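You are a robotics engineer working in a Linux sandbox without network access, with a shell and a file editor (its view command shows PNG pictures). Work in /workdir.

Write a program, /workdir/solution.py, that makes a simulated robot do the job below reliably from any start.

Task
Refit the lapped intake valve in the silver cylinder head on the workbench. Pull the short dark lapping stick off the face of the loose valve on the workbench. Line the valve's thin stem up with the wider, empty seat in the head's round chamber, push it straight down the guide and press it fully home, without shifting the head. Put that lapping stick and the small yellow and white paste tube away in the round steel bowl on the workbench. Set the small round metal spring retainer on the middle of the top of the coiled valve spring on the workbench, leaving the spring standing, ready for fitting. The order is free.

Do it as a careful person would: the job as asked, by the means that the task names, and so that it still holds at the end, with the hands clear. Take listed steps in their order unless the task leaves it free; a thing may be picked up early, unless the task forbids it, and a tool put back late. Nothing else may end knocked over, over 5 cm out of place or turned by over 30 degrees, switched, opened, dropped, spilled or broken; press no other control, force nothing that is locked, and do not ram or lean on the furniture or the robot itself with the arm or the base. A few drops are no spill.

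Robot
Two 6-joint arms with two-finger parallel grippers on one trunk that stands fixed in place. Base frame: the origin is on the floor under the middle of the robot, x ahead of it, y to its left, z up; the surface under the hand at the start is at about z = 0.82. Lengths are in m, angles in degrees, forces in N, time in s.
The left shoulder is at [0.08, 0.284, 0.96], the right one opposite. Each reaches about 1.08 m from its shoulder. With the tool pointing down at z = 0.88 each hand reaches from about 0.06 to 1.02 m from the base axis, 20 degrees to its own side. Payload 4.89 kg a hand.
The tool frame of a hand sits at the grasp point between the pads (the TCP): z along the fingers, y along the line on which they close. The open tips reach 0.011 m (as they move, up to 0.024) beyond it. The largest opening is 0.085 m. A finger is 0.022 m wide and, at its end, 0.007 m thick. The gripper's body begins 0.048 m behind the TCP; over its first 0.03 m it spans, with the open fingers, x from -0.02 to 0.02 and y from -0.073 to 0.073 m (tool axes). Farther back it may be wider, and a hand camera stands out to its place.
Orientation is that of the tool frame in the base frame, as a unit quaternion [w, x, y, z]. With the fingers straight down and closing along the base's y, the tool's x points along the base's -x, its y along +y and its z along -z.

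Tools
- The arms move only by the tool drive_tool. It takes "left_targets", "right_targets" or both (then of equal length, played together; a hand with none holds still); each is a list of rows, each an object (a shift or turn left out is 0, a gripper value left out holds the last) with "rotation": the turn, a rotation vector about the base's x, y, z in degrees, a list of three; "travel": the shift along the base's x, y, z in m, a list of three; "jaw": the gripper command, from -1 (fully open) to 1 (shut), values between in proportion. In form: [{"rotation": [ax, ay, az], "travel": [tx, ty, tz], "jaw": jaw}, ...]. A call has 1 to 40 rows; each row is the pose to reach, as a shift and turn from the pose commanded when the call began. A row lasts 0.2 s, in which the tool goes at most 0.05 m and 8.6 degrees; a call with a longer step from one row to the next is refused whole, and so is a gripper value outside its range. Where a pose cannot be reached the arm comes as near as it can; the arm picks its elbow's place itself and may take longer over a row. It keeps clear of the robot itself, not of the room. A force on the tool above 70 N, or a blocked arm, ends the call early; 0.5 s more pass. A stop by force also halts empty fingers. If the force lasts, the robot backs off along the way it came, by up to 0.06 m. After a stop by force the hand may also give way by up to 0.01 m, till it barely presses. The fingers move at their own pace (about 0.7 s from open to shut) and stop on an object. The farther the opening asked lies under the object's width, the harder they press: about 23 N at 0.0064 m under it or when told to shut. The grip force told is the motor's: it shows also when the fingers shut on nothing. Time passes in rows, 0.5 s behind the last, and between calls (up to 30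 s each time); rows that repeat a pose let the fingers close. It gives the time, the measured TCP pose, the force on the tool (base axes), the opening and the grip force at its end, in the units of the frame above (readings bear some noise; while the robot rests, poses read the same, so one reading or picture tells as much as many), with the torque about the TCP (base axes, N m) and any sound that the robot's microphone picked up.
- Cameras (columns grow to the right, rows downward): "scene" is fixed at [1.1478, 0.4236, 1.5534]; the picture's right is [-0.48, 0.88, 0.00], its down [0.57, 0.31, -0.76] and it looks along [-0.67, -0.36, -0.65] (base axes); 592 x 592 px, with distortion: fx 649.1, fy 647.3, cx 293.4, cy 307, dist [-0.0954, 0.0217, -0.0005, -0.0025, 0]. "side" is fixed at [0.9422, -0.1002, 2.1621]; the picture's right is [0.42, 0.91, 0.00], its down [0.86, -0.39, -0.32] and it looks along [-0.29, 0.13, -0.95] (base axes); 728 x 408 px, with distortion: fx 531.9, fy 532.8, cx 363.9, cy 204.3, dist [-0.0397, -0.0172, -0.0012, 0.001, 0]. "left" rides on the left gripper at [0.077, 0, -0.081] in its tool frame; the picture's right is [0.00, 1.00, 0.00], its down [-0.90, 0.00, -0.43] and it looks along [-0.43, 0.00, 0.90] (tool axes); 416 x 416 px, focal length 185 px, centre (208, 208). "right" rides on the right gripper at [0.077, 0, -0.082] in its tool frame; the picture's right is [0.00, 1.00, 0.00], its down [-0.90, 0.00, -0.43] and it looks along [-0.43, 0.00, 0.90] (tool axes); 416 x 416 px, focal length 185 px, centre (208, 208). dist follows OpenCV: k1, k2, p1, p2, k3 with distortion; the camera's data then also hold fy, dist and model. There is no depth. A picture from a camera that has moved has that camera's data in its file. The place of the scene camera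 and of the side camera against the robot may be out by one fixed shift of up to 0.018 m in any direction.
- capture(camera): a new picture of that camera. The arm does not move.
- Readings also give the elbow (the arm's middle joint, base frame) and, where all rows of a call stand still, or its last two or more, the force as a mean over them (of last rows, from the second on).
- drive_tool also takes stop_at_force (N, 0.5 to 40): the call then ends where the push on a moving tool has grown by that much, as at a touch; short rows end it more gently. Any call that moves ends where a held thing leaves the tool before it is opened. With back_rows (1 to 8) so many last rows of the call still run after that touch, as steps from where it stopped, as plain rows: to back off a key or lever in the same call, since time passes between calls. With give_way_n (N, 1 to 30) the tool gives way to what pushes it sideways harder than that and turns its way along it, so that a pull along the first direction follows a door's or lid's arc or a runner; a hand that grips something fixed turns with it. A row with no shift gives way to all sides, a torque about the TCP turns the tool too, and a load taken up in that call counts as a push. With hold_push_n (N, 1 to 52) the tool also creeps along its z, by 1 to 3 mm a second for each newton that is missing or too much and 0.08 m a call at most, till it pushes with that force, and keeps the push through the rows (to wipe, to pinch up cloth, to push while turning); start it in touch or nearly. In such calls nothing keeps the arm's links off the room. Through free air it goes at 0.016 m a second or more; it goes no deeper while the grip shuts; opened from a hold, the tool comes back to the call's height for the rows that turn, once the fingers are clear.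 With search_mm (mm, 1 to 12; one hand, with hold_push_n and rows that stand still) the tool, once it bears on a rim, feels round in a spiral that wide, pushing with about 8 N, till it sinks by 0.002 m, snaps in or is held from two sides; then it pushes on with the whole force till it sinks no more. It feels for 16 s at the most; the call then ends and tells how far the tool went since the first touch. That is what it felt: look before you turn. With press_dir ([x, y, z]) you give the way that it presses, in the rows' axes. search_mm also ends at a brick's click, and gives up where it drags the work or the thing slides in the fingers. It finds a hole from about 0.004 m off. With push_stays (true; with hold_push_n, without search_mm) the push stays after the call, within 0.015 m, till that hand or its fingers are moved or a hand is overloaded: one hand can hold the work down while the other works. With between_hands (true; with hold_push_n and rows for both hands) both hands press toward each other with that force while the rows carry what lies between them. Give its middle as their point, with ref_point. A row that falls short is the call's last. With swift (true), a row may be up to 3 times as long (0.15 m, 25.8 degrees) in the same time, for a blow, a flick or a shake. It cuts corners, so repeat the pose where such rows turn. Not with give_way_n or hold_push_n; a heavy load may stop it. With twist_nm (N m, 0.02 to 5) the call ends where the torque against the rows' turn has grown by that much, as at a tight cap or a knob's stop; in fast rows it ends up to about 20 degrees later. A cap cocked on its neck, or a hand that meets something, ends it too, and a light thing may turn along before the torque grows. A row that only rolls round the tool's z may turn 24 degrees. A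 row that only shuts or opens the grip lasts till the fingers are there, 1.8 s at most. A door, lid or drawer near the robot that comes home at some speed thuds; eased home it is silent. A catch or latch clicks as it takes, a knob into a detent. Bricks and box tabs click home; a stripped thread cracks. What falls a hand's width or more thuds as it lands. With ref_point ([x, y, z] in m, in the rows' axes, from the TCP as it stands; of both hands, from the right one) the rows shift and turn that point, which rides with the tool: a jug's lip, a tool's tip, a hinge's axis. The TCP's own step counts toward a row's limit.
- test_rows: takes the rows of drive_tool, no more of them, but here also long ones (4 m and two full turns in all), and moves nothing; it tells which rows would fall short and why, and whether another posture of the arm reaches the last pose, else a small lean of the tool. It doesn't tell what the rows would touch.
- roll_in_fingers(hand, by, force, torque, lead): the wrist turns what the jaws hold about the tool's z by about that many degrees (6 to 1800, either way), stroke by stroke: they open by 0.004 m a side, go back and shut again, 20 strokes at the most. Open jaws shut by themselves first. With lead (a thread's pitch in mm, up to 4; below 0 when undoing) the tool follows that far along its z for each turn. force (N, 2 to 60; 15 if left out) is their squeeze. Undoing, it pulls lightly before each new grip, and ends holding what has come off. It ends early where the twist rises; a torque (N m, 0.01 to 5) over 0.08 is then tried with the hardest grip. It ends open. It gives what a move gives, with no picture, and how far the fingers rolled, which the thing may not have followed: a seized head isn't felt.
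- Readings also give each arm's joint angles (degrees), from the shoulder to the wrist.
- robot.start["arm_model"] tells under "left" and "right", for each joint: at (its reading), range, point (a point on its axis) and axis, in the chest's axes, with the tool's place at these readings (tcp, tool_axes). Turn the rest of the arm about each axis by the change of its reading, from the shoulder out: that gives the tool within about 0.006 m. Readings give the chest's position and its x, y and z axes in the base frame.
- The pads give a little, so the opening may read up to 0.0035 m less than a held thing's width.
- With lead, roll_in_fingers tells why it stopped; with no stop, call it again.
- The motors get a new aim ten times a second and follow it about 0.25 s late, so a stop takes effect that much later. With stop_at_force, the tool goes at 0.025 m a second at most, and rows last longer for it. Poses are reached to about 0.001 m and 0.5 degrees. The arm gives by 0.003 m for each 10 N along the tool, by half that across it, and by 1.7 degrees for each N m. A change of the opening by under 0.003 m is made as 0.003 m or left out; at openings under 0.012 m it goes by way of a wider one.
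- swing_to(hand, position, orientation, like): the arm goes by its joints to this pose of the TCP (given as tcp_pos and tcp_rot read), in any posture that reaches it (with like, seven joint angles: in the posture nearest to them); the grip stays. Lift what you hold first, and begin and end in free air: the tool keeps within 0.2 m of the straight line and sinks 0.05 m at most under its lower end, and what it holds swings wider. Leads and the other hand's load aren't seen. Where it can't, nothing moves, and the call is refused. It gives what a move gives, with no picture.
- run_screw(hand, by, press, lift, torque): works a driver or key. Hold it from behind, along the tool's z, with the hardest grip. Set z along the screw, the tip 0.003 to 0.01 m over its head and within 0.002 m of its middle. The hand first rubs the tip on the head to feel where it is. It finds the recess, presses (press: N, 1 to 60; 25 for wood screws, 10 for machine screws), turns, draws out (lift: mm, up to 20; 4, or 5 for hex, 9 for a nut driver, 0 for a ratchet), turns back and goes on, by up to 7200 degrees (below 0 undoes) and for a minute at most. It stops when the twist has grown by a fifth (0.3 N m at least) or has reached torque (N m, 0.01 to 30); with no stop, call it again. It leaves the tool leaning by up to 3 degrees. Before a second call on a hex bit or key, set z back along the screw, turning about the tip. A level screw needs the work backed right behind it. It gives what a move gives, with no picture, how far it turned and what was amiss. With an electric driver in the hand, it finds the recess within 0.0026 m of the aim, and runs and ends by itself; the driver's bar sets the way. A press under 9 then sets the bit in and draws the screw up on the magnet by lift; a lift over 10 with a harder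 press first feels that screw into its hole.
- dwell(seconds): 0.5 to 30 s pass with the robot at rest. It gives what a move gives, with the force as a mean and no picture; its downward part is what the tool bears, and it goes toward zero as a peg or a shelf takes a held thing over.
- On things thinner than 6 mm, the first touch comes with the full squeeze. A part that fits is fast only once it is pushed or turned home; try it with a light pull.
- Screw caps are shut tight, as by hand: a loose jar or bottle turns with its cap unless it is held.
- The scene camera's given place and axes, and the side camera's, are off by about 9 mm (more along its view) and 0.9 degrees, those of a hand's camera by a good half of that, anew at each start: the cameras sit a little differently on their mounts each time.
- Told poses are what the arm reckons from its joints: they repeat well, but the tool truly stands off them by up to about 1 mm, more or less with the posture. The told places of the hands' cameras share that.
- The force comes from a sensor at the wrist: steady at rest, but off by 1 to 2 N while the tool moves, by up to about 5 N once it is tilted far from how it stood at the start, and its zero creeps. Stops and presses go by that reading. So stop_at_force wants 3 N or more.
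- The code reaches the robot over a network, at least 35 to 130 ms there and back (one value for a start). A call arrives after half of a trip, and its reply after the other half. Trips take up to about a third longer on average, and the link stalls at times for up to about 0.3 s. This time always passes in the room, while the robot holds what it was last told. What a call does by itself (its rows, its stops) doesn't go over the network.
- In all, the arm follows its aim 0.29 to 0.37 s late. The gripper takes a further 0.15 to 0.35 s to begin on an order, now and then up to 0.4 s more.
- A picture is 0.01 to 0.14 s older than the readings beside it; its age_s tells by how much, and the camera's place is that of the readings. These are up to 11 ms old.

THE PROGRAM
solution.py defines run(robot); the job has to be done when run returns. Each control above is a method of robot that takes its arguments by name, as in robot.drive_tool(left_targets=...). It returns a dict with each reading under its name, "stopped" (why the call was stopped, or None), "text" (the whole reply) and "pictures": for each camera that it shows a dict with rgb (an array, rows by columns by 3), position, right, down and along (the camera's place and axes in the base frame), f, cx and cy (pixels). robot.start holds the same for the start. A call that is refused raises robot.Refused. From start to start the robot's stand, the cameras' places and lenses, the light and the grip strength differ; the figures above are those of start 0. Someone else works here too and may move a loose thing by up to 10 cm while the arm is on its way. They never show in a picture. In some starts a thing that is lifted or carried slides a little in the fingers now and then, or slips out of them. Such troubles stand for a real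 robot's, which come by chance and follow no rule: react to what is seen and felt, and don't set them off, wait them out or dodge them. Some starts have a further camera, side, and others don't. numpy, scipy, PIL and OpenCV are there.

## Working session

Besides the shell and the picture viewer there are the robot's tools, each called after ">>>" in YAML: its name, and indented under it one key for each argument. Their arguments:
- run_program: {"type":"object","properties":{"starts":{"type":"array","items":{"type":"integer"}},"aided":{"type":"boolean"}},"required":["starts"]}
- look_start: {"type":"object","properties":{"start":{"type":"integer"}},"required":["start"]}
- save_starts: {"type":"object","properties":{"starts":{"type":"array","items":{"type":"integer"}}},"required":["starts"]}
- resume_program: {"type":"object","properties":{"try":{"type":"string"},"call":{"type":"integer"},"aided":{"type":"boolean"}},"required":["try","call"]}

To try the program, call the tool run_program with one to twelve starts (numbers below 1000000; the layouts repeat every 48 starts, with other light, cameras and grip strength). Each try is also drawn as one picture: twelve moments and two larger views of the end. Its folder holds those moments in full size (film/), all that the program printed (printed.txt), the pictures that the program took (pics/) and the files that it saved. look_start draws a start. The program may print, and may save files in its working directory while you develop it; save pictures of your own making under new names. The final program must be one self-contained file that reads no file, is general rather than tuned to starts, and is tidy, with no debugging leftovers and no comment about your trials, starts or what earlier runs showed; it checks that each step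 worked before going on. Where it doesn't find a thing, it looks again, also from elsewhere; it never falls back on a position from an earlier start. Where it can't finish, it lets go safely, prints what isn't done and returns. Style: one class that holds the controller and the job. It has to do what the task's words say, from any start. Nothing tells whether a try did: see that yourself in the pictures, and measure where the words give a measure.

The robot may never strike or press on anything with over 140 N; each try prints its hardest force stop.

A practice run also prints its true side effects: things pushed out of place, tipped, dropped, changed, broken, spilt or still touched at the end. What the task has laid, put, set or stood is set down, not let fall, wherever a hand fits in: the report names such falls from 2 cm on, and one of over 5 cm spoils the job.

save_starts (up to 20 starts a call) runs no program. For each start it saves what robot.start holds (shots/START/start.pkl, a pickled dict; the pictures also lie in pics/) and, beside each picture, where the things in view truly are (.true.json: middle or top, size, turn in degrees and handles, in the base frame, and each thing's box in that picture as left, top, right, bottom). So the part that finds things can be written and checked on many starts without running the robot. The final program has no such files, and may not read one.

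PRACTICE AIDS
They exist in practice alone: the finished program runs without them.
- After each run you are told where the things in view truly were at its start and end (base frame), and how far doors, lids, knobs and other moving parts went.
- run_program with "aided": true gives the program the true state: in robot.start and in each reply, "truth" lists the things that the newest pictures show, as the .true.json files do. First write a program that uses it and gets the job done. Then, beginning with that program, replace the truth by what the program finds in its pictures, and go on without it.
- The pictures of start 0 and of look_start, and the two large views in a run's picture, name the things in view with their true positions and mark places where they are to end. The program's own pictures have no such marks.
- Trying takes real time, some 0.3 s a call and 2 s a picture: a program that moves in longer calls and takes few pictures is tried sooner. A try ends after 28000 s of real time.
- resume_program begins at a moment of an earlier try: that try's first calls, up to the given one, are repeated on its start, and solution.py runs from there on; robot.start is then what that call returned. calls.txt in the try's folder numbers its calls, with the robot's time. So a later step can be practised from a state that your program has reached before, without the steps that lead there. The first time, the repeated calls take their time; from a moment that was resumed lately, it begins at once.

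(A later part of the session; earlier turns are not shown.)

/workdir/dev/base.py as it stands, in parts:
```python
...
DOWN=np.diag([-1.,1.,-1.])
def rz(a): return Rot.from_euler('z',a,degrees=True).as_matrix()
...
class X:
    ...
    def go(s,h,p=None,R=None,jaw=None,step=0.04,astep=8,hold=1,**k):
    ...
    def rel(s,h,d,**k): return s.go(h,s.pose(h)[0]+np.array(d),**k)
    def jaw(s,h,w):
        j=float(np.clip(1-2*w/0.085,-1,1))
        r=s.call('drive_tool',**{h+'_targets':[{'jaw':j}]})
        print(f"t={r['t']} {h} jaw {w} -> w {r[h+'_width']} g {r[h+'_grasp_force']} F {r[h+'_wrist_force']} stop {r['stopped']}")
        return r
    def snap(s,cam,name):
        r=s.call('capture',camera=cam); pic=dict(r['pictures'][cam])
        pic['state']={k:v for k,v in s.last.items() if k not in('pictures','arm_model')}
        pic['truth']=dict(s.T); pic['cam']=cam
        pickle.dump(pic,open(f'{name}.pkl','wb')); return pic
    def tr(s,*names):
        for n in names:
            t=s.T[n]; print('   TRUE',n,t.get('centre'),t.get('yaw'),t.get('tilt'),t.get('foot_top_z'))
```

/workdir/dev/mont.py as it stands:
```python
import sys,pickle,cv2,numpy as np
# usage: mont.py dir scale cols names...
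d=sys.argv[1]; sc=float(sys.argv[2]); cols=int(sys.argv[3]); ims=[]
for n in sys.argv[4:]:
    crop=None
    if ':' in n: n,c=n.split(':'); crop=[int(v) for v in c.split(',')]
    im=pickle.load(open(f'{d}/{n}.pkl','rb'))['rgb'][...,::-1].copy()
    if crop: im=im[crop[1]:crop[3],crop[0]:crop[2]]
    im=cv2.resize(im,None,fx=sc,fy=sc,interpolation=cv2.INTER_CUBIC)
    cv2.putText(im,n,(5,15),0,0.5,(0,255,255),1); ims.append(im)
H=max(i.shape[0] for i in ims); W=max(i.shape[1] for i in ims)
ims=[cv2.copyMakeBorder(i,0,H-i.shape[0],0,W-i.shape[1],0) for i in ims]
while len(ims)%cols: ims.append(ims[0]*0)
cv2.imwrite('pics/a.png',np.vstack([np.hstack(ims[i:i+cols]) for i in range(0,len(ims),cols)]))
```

View /workdir/pics/b.png

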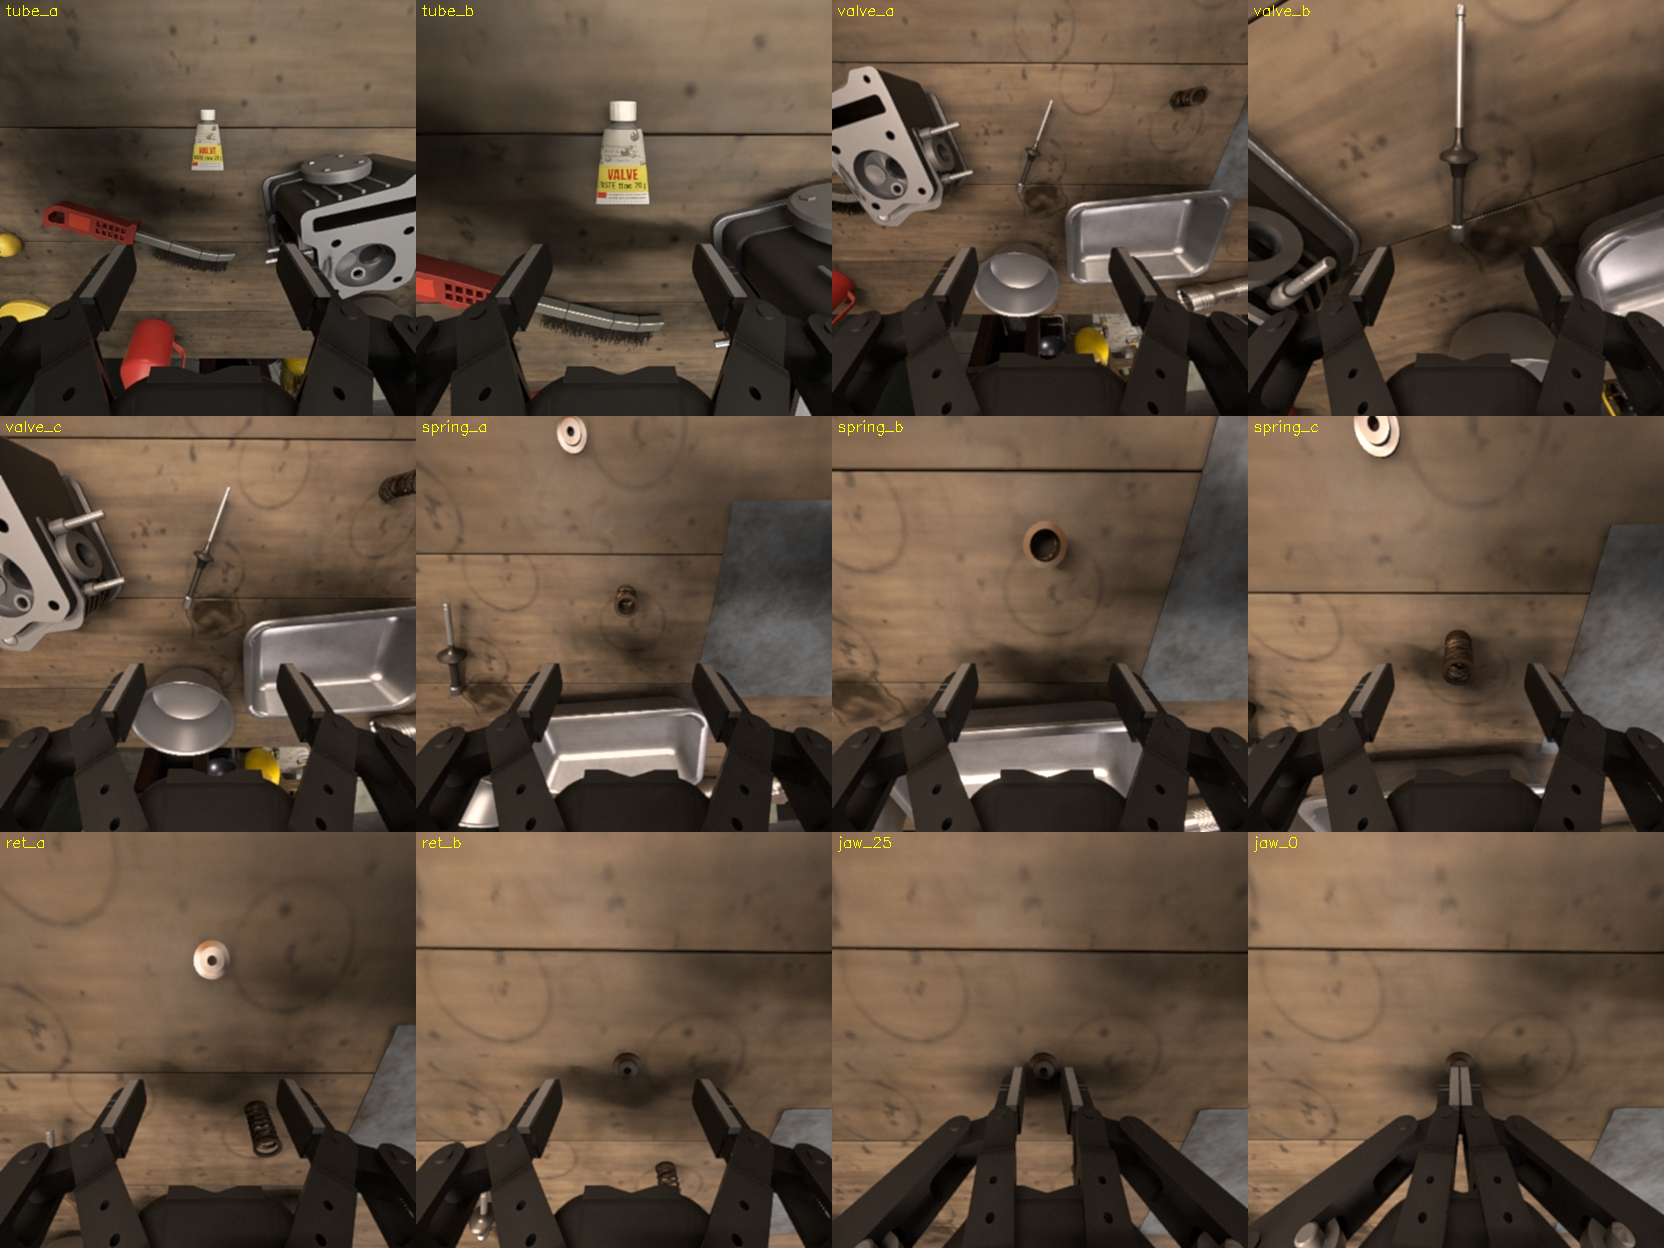

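View /workdir/pics/a.png

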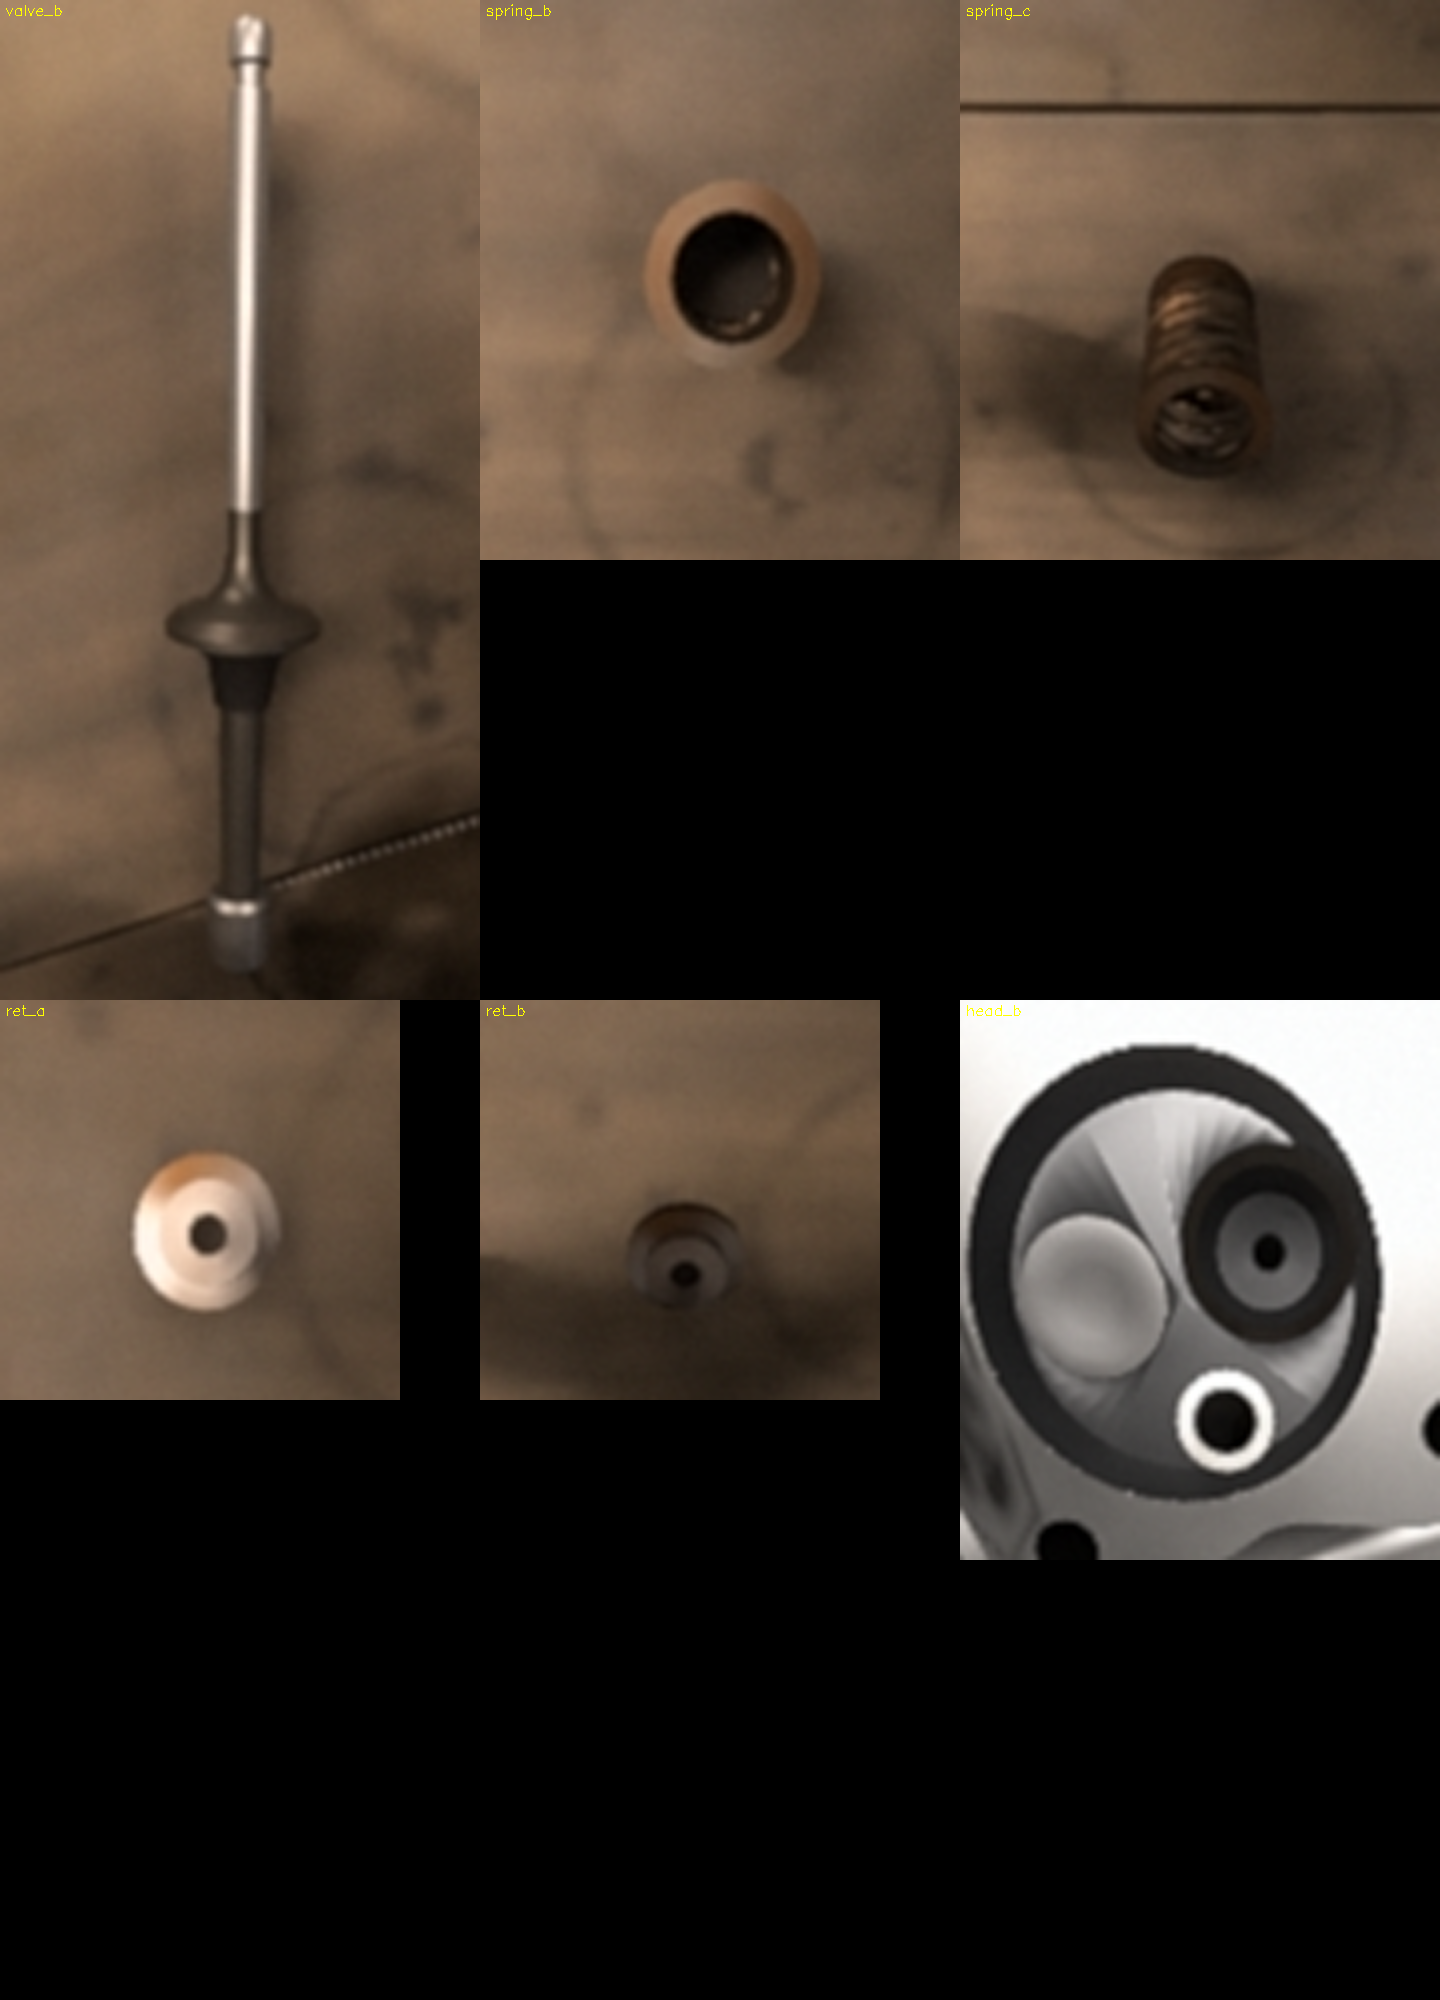

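```bash
cd /workdir; cat > dev/vis.py <<'E'
import numpy as np, cv2, pickle
from scipy.spatial.transform import Rotation as Rot
from scipy.optimize import least_squares
def load(d,n): return pickle.load(open(f'{d}/{n}.pkl','rb'))
def campose(p,cal=np.zeros(6)):
    R=np.array([p['right'],p['down'],p['along']]).T
    u,_,vt=np.linalg.svd(R); R=u@vt
    return np.array(p['position'])+R@cal[:3], R@Rot.from_rotvec(cal[3:6]).as_matrix()
def proj(p,P,cal=np.zeros(6)):
    c,R=campose(p,cal); q=(np.asarray(P)-c)@R
    return q[...,:2]/q[...,2:]*p['f']+[p['cx']-.5,p['cy']-.5]
def back(p,uv,z,cal=np.zeros(6)):
    c,R=campose(p,cal); uv=np.asarray(uv,float)
    d=np.concatenate([(uv-[p['cx']-.5,p['cy']-.5])/p['f'],np.ones(uv.shape[:-1]+(1,))],-1)@R.T
    return c+d*((z-c[2])/d[...,2])[...,None]
def ortho(p,c,half,res,z,cal=np.zeros(6),yaw=0):
    n=int(round(half/res)); a=np.arange(-n,n+1)*res
    X,Y=np.meshgrid(a,a,indexing='ij'); cs,sn=np.cos(np.radians(yaw)),np.sin(np.radians(yaw))
    P=np.stack([c[0]+cs*X-sn*Y,c[1]+sn*X+cs*Y,X*0+z],-1)
    uv=proj(p,P,cal).astype(np.float32)
    return cv2.remap(p['rgb'],uv[...,0],uv[...,1],cv2.INTER_CUBIC)
E
cat > dev/t1.py <<'E'
import sys; sys.path.insert(0,'dev')
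from vis import *
d='runs/004_start0'
names=['head_a','head_b','head_d','head_e','head_f']
P=[load(d,n) for n in names]
# dark blob centroids near expected positions
def blob(p,guess,z,rad):
    o=ortho(p,guess,0.012,0.0001,z).astype(float).mean(2)
    g=cv2.GaussianBlur(o,(0,0),rad/0.0001*0.5); i,j=np.unravel_index(np.argmin(g),g.shape)
    I,J=np.indices(o.shape); r=np.hypot(I-i,J-j)*0.0001
    lo=o[r<rad*.5].mean(); hi=np.median(o[(r>rad*1.3)&(r<rad*1.6)])
    m=(o<(lo+hi)/2)&(r<rad*1.5)
    q=np.array([guess[0]+(I[m].mean()-120)*1e-4,guess[1]+(J[m].mean()-120)*1e-4,z])
    return proj(p,q),np.sqrt(m.sum()/np.pi)*.1
p=P[1]
pix={'h1':(105,62),'h2':(232,23),'h3':(253,156),'h4':(157,187),'guide':(207,113),'plug':(196,155)}
obs={}
for k,uv in pix.items():
    z={'guide':0.875,'plug':0.9}.get(k,0.91); g=back(p,uv,z)
    obs[k]=[]
    for q in P:
        if k=='guide':
            o=ortho(q,g,0.006,0.0001,z).astype(float).mean(2)
            gg=cv2.GaussianBlur(o,(0,0),12)-cv2.GaussianBlur(o,(0,0),30); i,j=np.unravel_index(np.argmin(gg[20:-20,20:-20]),(81,81))
            obs[k].append(proj(q,[g[0]+(i-40)*1e-4,g[1]+(j-40)*1e-4,z]))
        else:
            uv,r=blob(q,g,z,0.0043); obs[k].append(uv); print(k,round(r,2),end='; ')
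    print()
keys=list(obs)
def res(x):
    cal=x[:6]; X=x[6:].reshape(-1,3); r=[]
    for k,Q in zip(keys,X):
        for q,uv in zip(P,obs[k]): r+=list(proj(q,Q,cal)-uv)
    return np.r_[r,cal[:3]/0.005*.2,cal[3:]/0.01*.2,(X[:4,2]-0.91)*1000,(X[4,:2]-[0.624,-0.058])*400]
x0=np.r_[np.zeros(6),np.ravel([back(p,pix[k],0.9) for k in keys])]
s=least_squares(res,x0,loss='soft_l1',f_scale=.3); print(s.x[:3]*1000,np.degrees(s.x[3:6])); print(dict(zip(keys,s.x[6:].reshape(-1,3).round(4).tolist()))); print(s.fun.round(1))
cal=s.x[:6]
ims=[ortho(P[0],[0.615,-0.069],0.08,0.0002,0.91,cal,15),ortho(P[2],[0.615,-0.069],0.08,0.0002,0.91,cal,15)]
cv2.imwrite('pics/a.png',np.hstack(ims)[...,::-1])
E
python3 dev/t1.py
```

```text
h1 4.49; h1 4.61; h1 4.49; h1 4.54; h1 4.58; 
h2 4.47; h2 2.87; h2 4.43; h2 4.53; h2 0.0; 
h3 4.37; h3 4.5; h3 4.47; h3 4.45; h3 4.48; 
h4 4.79; h4 4.9; h4 4.9; h4 4.94; h4 4.91; 

plug 4.76; plug 4.99; plug 4.78; plug 5.02; plug 4.93; /workdir/dev/t1.py:13: RuntimeWarning: Mean of empty slice.
  q=np.array([guess[0]+(I[m].mean()-120)*1e-4,guess[1]+(J[m].mean()-120)*1e-4,z])
numpy/_core/_methods.py:144: RuntimeWarning: invalid value encountered in scalar divide
  ret = ret.dtype.type(ret / rcount)
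Traceback (most recent call last):
  File "/workdir/dev/t1.py", line 36, in <module>
    s=least_squares(res,x0,loss='soft_l1',f_scale=.3); print(s.x[:3]*1000,np.degrees(s.x[3:6])); print(dict(zip(keys,s.x[6:].reshape(-1,3).round(4).tolist()))); print(s.fun.round(1))
ValueError: Residuals are not finite in the initial point.
```

View /workdir/pics/a.png

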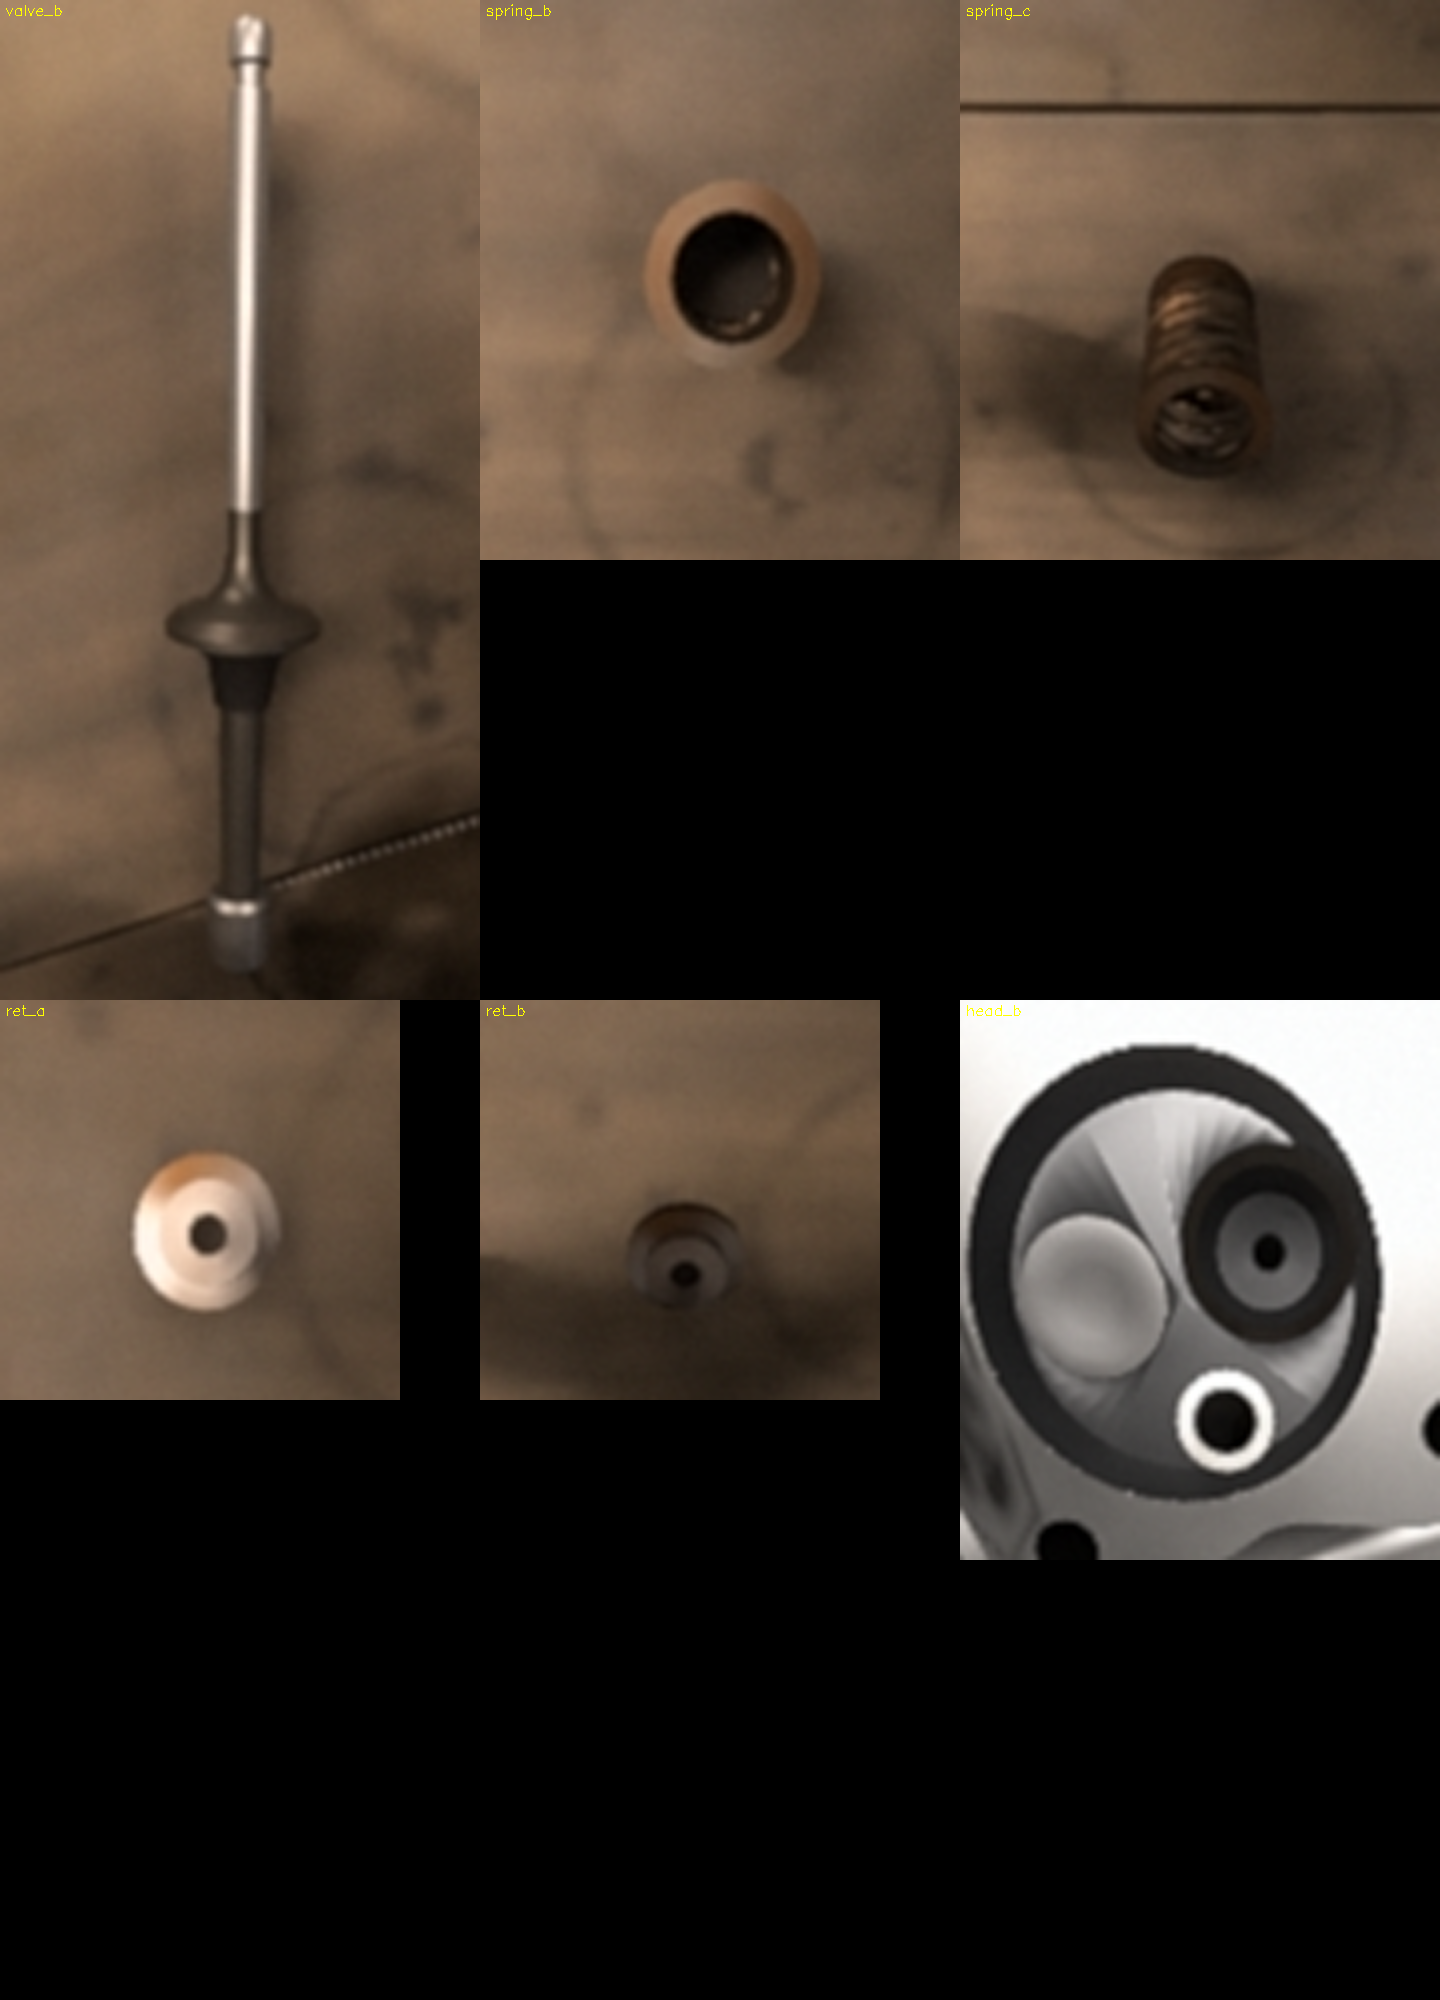

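```bash
cd /workdir; sed -i "s/'h2':(232,23),//; s/X\[:4,2\]/X[:3,2]/; s/X\[4,:2\]/X[3,:2]/" dev/t1.py; python3 dev/t1.py
```

```text
h1 4.49; h1 4.61; h1 4.49; h1 4.54; h1 4.58; 
h3 4.37; h3 4.5; h3 4.47; h3 4.45; h3 4.48; 
h4 4.79; h4 4.9; h4 4.9; h4 4.94; h4 4.91; 

plug 4.76; plug 4.99; plug 4.78; plug 5.02; plug 4.93; 
[1.16333956 1.41686566 5.74368654] [ 0.02565024 -0.11402607 -0.07666858]
{'h1': [0.6034, -0.105, 0.91], 'h3': [0.6466, -0.0317, 0.9099], 'h4': [0.665, -0.0885, 0.9099], 'guide': [0.624, -0.058, 0.8771], 'plug': [0.6473, -0.0645, 0.9013]}
[ 0.  -0.   0.4  0.1 -0.1 -0.3  0.  -0.  -0.2  0.1 -0.1 -0.   0.1 -0.
 -0.  -0.1  0.2  0.2 -0.2  0.   0.1  0.   0.2 -0.  -0.1 -0.1  0.   0.
 -0.2  0.1 -0.1 -0.1  0.1  0.  -0.1  0.1  0.2 -0.  -0.  -0.   0.   0.
  0.1 -0.  -0.2 -0.   0.2 -0.1 -0.1  0.1  0.   0.1  0.2  0.  -0.  -0.
 -0.  -0.1 -0.1 -0.  -0. ]
```

```bash
cd /workdir; cat >> dev/base.py <<'E'
def frame(z,xx):
    z=np.array(z,float); z/=np.linalg.norm(z); xx=np.array(xx,float); xx=xx-z*(xx@z); xx/=np.linalg.norm(xx)
    return np.array([xx,np.cross(z,xx),z]).T
def joints(x): print('   J',x.last['left_joint angles'],x.last['right_joint angles'])
E
cat > dev/e2.py <<'E'
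def run(robot):
    x=X(robot)
    v=np.array(x.T['intake valve']['centre']); s=np.array(x.T['lapping stick']['centre'])
    a=(s-v)/np.linalg.norm(s-v); face=v+a*0.034
    g=face-a*0.028
    R=frame(np.cross(np.cross(a,[0,0,-1]),a),-a)
    print(R)
    x.go('left',g-R[:,2]*0.07,R,jaw=0.2)
    x.go('left',g-R[:,2]*0.014,R,step=0.02); x.snap('left','pre')
    x.jaw('left',0); x.snap('left','grip')
    x.rel('left',[0,0,0.06]); x.snap('left','lift'); x.tr('intake valve','lapping stick')
    M=np.array([0.46,0.03,0.93]); a=np.array([1.,0,0])
    RA=frame([0,-1,-1],-a); RB=frame([0,1,-1],-a)
    x.go('left',M-a*0.028-RA[:,2]*0.014,RA); x.snap('left','vee'); x.tr('intake valve','lapping stick'); joints(x)
    x.go('right',M+a*0.04-RB[:,2]*0.10,RB,jaw=0.3); x.snap('right','b_far')
    x.go('right',M+a*0.04-RB[:,2]*0.05,RB); x.snap('right','b_near')
    x.go('right',M+a*0.04-RB[:,2]*0.016,RB,step=0.01); x.snap('right','b_at'); x.snap('scene','sc1'); joints(x)
    x.jaw('right',0); print(x.last['left_wrist_force'])
    for i in range(8):
        r=x.rel('right',a*0.002,hold=2); print(r['left_wrist_force'],[l for l in r['text'].split('\n') if 'sound' in l or 'hear' in l])
    x.rel('right',a*0.02); x.snap('right','pulled'); x.tr('intake valve','lapping stick'); x.snap('left','pulled_l')
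    x.rel('right',-RB[:,2]*0.08)
    x.go('right',[0.83,0.06,0.95],DOWN); x.snap('right','bowl1')
    x.go('right',[0.83,0.06,0.87],DOWN); x.snap('right','bowl2')
    x.go('right',[0.83,0.06,0.84],DOWN,stop_at_force=3,step=0.01); x.tr('lapping stick')
    x.jaw('right',0.025); x.rel('right',[0,0,0.12]); x.snap('right','bowl3');x.tr('lapping stick')
    x.go('right',[0.55,-0.15,1.1],DOWN)
    M=np.array([0.46,0.03,1.0]); a=np.array([0,0,1.])
    RA=frame([0,-1,0],-a)
    x.go('left',M-a*0.028-RA[:,2]*0.014,RA); x.snap('left','vert'); x.tr('intake valve'); joints(x)
    x.go('right',M+a*0.10,rz(90)@DOWN,jaw=0); x.snap('right','h_far'); x.snap('scene','sc2'); joints(x)
E
cat dev/base.py dev/e2.py > solution.py
```

```text
(no output)
```

>>> run_program:
  starts: [0]
  aided: true

```text
start 0: the program ran to its end; ended at 48 s after 43 calls; force stops 0; side effects: bench intake valve is still touched; picture: runs/005_start0/film.png
truly, at the start (base frame, m): intake valve middle [0.585, 0.1, 0.835], turned -136.0 degrees; intake valve guide top [0.624, -0.058, 0.834], turned 15.0 degrees; lapping stick middle [0.648, 0.076, 0.829], turned -136.0 degrees; steel wash bowl middle [0.83, 0.06, 0.85], turned -90.0 degrees; valve paste tube middle [0.529, -0.22, 0.829], turned 10.0 degrees; spring retainer middle [0.43, 0.24, 0.823], turned -90.0 degrees; valve spring middle [0.55, 0.28, 0.838], turned -90.0 degrees; exhaust valve middle [0.63, -0.083, 0.867], turned 15.0 degrees; cylinder head middle [0.615, -0.069, 0.865], turned 15.0 degrees; tube cap middle [0.499, -0.22, 0.83], turned 10.0 degrees; wire brush middle [0.658, -0.309, 0.828], turned -110.0 degrees; cotton rag middle [0.578, 0.476, 0.821], its own corners [[0.47, 0.583, 0.822],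 [0.471, 0.367, 0.822], [0.689, 0.368, 0.821], [0.685, 0.588, 0.822]], 98% lying open; steel valve tray middle [0.75, 0.26, 0.842], turned -84.0 degrees
truly, at the end (base frame, m): intake valve middle [0.461, 0.031, 0.965], turned -103.0 degrees; lapping stick middle [0.823, 0.06, 0.831], turned -89.0 degrees; steel wash bowl middle [0.83, 0.06, 0.85], turned -90.0 degrees; valve paste tube middle [0.529, -0.22, 0.829], turned 10.0 degrees; spring retainer middle [0.43, 0.24, 0.823], turned -90.0 degrees; valve spring middle [0.55, 0.28, 0.838], turned -90.0 degrees; cylinder head middle [0.615, -0.069, 0.865], turned 15.0 degrees; exhaust valve middle [0.63, -0.083, 0.867], turned 15.0 degrees; tube cap middle [0.499, -0.22, 0.83], turned 10.0 degrees; steel valve tray middle [0.75, 0.26, 0.842], turned -84.0 degrees; wire brush middle [0.658, -0.309, 0.828], turned -110.0 degrees
t=21.6 right at [0.5079 0.0191 0.9409] err [0.1 0.  0. ] [0. 0. 0.] F [-0.1, 1.2, -0.6] w 0.0119 g 22.6 stop None
[-0.8, 0.2, 0.0] []
t=23.0 right at [0.5102 0.0193 0.9409] err [0.3 0.2 0. ] [0. 0. 0.] F [0.1, 1.1, -0.4] w 0.0119 g 22.5 stop None
[-0.7, 1.0, -0.1] []
t=24.3 right at [0.5121 0.0195 0.9407] err [-0.1  0.2 -0.2] [0. 0. 0.] F [0.2, 1.1, -0.5] w 0.0119 g 23.3 stop None
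[-0.9, 0.7, -0.2] []
t=25.6 right at [0.5134 0.0191 0.9408] err [-0.7 -0.4  0.1] [0. 0. 0.] F [-0.1, 0.9, -0.6] w 0.0119 g 22.7 stop None
[-0.8, 0.7, -0.3] []
t=26.9 right at [0.5156 0.0193 0.9407] err [ 0.2  0.2 -0.1] [0. 0. 0.] F [0.3, 1.1, -0.5] w 0.0119 g 22.9 stop None
[-1.1, 0.5, -0.1] []
t=28.1 right at [0.5358 0.0194 0.9409] err [0.2 0.1 0.2] [0. 0. 0.] F [0.0, 1.1, -0.8] w 0.0119 g 22.6 stop None
   TRUE intake valve [0.425, 0.031, 0.929] -90.0 90 [0.912, 0.947]
   TRUE lapping stick [0.529, 0.031, 0.929] -90.0 90 [0.917, 0.942]
t=29.7 right at [ 0.5356 -0.0373  0.9975] err [-0.2 -0.1  0. ] [0. 0. 0.] F [0.4, 1.5, -1.0] w 0.0119 g 22.6 stop None
t=32.2 right at [0.82   0.056  0.9506] err [-10.   -4.    0.6] [1.5 0.  0. ] F [-0.1, 0.0, -0.5] w 0.0119 g 23.5 stop None
t=33.8 right at [0.8297 0.0602 0.8704] err [-0.3  0.2  0.4] [0.1 0.  0. ] F [-0.2, -0.1, -0.1] w 0.0119 g 23.4 stop None
t=35.8 right at [0.8296 0.0602 0.8482] err [-0.4  0.2  8.2] [0.1 0.  0. ] F [0.3, 0.3, 1.2] w 0.0119 g 22.9 stop stopped in row 5 (right hand): the force on the tool changed by as much as was asked; the commanded pose now lies on the row's line, as far along as the tool got
   TRUE lapping stick [0.823, 0.06, 0.832] -90.0 91 [0.821, 0.843]
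t=37.1 right jaw 0.025 -> w 0.0248 g 0.2 F [0.0, 0.1, 0.2] stop None
t=38.2 right at [0.8284 0.0598 0.9079] err [ -1.2  -0.4 -60.3] [0. 0. 0.] F [-0.3, 0.1, -0.6] w 0.0248 g 0.0 stop None
   TRUE lapping stick [0.823, 0.06, 0.831] -89.0 92 [0.819, 0.844]
t=41.4 right at [ 0.5502 -0.1504  1.1   ] err [ 0.2 -0.4  0. ] [ 0.2 -0.1  0. ] F [0.6, 0.1, -0.5] w 0.0248 g 0.1 stop None
t=44.9 left at [0.4602 0.0446 0.9714] err [ 0.2  0.6 -0.6] [0.  0.2 0. ] F [-1.2, 0.8, -0.1] w 0.0049 g 19.0 stop None
   TRUE intake valve [0.46, 0.031, 0.965] -103.0 0 [0.931, 0.999]
   J [-0.1, 40.0, 0.0, 131.4, 218.5, 0.0, -42.7] [14.9, 7.1, 0.0, 88.6, 95.9, 89.9, 14.9]
t=48.2 right at [0.4594 0.0297 1.0999] err [-0.6 -0.3 -0.1] [-0.3 -0.3  0. ] F [0.0, 0.0, -0.2] w 0.0429 g 0.1 stop None
   J [-0.1, 39.9, 0.0, 131.4, 218.4, 0.1, -42.7] [35.7, 13.1, 0.0, 81.6, 94.7, 90.4, -54.3]
```

```bash
cd /workdir; head -32 runs/005_start0/printed.txt | cut -c1-220; cat runs/005_start0/calls.txt | sed -n '28,40p' | cut -c1-400; python3 dev/mont.py runs/005_start0 0.9 4 pre lift vee b_far b_near b_at pulled pulled_l bowl1 bowl3 vert h_far
```

```text
[[-9.30808635e-01  3.55995328e-01 -8.28408812e-02]
 [ 3.54593766e-01  9.34487735e-01  3.15584309e-02]
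 [ 8.86484414e-02 -3.46944695e-18 -9.96062977e-01]]
t=3.0 left at [0.596  0.0952 0.904 ] err [-0.4 -0.5 -0.2] [-0.  -0.1  0.1] F [-0.2, 0.9, 0.6] w 0.034 g 0.0 stop None
t=4.5 left at [0.5922 0.0985 0.8488] err [0.5 1.1 0.4] [ 0.   0.2 -0.1] F [-0.6, -0.1, 0.1] w 0.034 g 0.0 stop None
t=5.8 left jaw 0 -> w 0.0049 g 19.5 F [-0.8, 0.3, 0.0] stop None
t=7.2 left at [0.5926 0.0976 0.909 ] err [ 0.4 -1.   0.3] [0. 0. 0.] F [-0.7, -0.2, -1.2] w 0.0049 g 20.2 stop None
   TRUE intake valve [0.586, 0.101, 0.895] -132.0 95 [0.877, 0.913]
   TRUE lapping stick [0.648, 0.077, 0.889] -132.0 95 [0.876, 0.903]
t=9.6 left at [0.4309 0.0404 0.9399] err [-1.1  0.5  0. ] [ 0.1 -0.3 -0. ] F [-1.6, 0.7, -0.5] w 0.0049 g 20.2 stop None
   TRUE intake valve [0.425, 0.031, 0.93] -89.0 90 [0.912, 0.947]
   TRUE lapping stick [0.493, 0.031, 0.93] -89.0 90 [0.917, 0.943]
   J [11.0, 5.7, 0.0, 132.2, 148.9, 46.2, 15.4] [13.8, 4.1, 0.0, 83.6, 87.7, 90.0, 13.8]
t=11.8 right at [ 0.4999 -0.0406  1.0007] err [-0.1  0.1 -0. ] [ 0.   0.2 -0.2] F [0.1, 1.0, -0.5] w 0.0305 g 0.2 stop None
t=13.1 right at [ 0.5002 -0.0061  0.9656] err [ 0.2 -0.7  0.2] [ 0.3 -0.2  0.3] F [0.2, 0.9, -0.5] w 0.0305 g 0.1 stop None
t=14.9 right at [0.4998 0.0195 0.941 ] err [-0.2  0.8 -0.3] [-0.2 -0.  -0.3] F [0.3, 1.1, -0.2] w 0.0305 g 0.1 stop None
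   J [11.0, 5.8, 0.0, 132.1, 148.9, 46.2, 15.4] [16.4, 17.4, 0.0, 118.3, 151.5, 47.5, 22.7]
t=16.4 right jaw 0 -> w 0.0119 g 23.2 F [0.5, 0.8, -0.3] stop None
[-2.2, 1.2, -0.5]
t=17.7 right at [0.5022 0.0194 0.9409] err [ 0.3  0.  -0.1] [0. 0. 0.] F [0.2, 0.9, -0.7] w 0.0119 g 23.1 stop None
[-0.8, 0.8, -0.1] ['heard: pop']
t=19.0 right at [0.5036 0.019  0.9409] err [-0.6 -0.4  0. ] [0. 0. 0.] F [0.2, 1.3, -0.7] w 0.0119 g 22.4 stop None
[-1.1, 0.5, 0.0] []
t=20.3 right at [0.5058 0.0191 0.9409] err [0.2 0.1 0. ] [0. 0. 0.] F [0.0, 0.9, -0.5] w 0.0119 g 22.8 stop None
[-1.0, 0.9, -0.3] []
t=21.6 right at [0.5079 0.0191 0.9409] err [0.1 0.  0. ] [0. 0. 0.] F [-0.1, 1.2, -0.6] w 0.0119 g 22.6 stop None
[-0.8, 0.2, 0.0] []
t=23.0 right at [0.5102 0.0193 0.9409] err [0.3 0.2 0. ] [0. 0. 0.] F [0.1, 1.1, -0.4] w 0.0119 g 22.5 stop None
[-0.7, 1.0, -0.1] []
t=24.3 right at [0.5121 0.0195 0.9407] err [-0.1  0.2 -0.2] [0. 0. 0.] F [0.2, 1.1, -0.5] w 0.0119 g 23.3 stop None
[-0.9, 0.7, -0.2] []
t=25.6 right at [0.5134 0.0191 0.9408] err [-0.7 -0.4  0.1] [0. 0. 0.] F [-0.1, 0.9, -0.6] w 0.0119 g 22.7 stop None
28 28.2 s capture
29 29.7 s drive_tool
30 32.2 s drive_tool
31 32.3 s capture
32 33.8 s drive_tool
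33 33.9 s capture
34 35.8 s drive_tool
35 37.1 s drive_tool
36 38.2 s drive_tool
37 38.3 s capture
38 41.4 s drive_tool
39 44.9 s drive_tool
40 44.9 s capture
```

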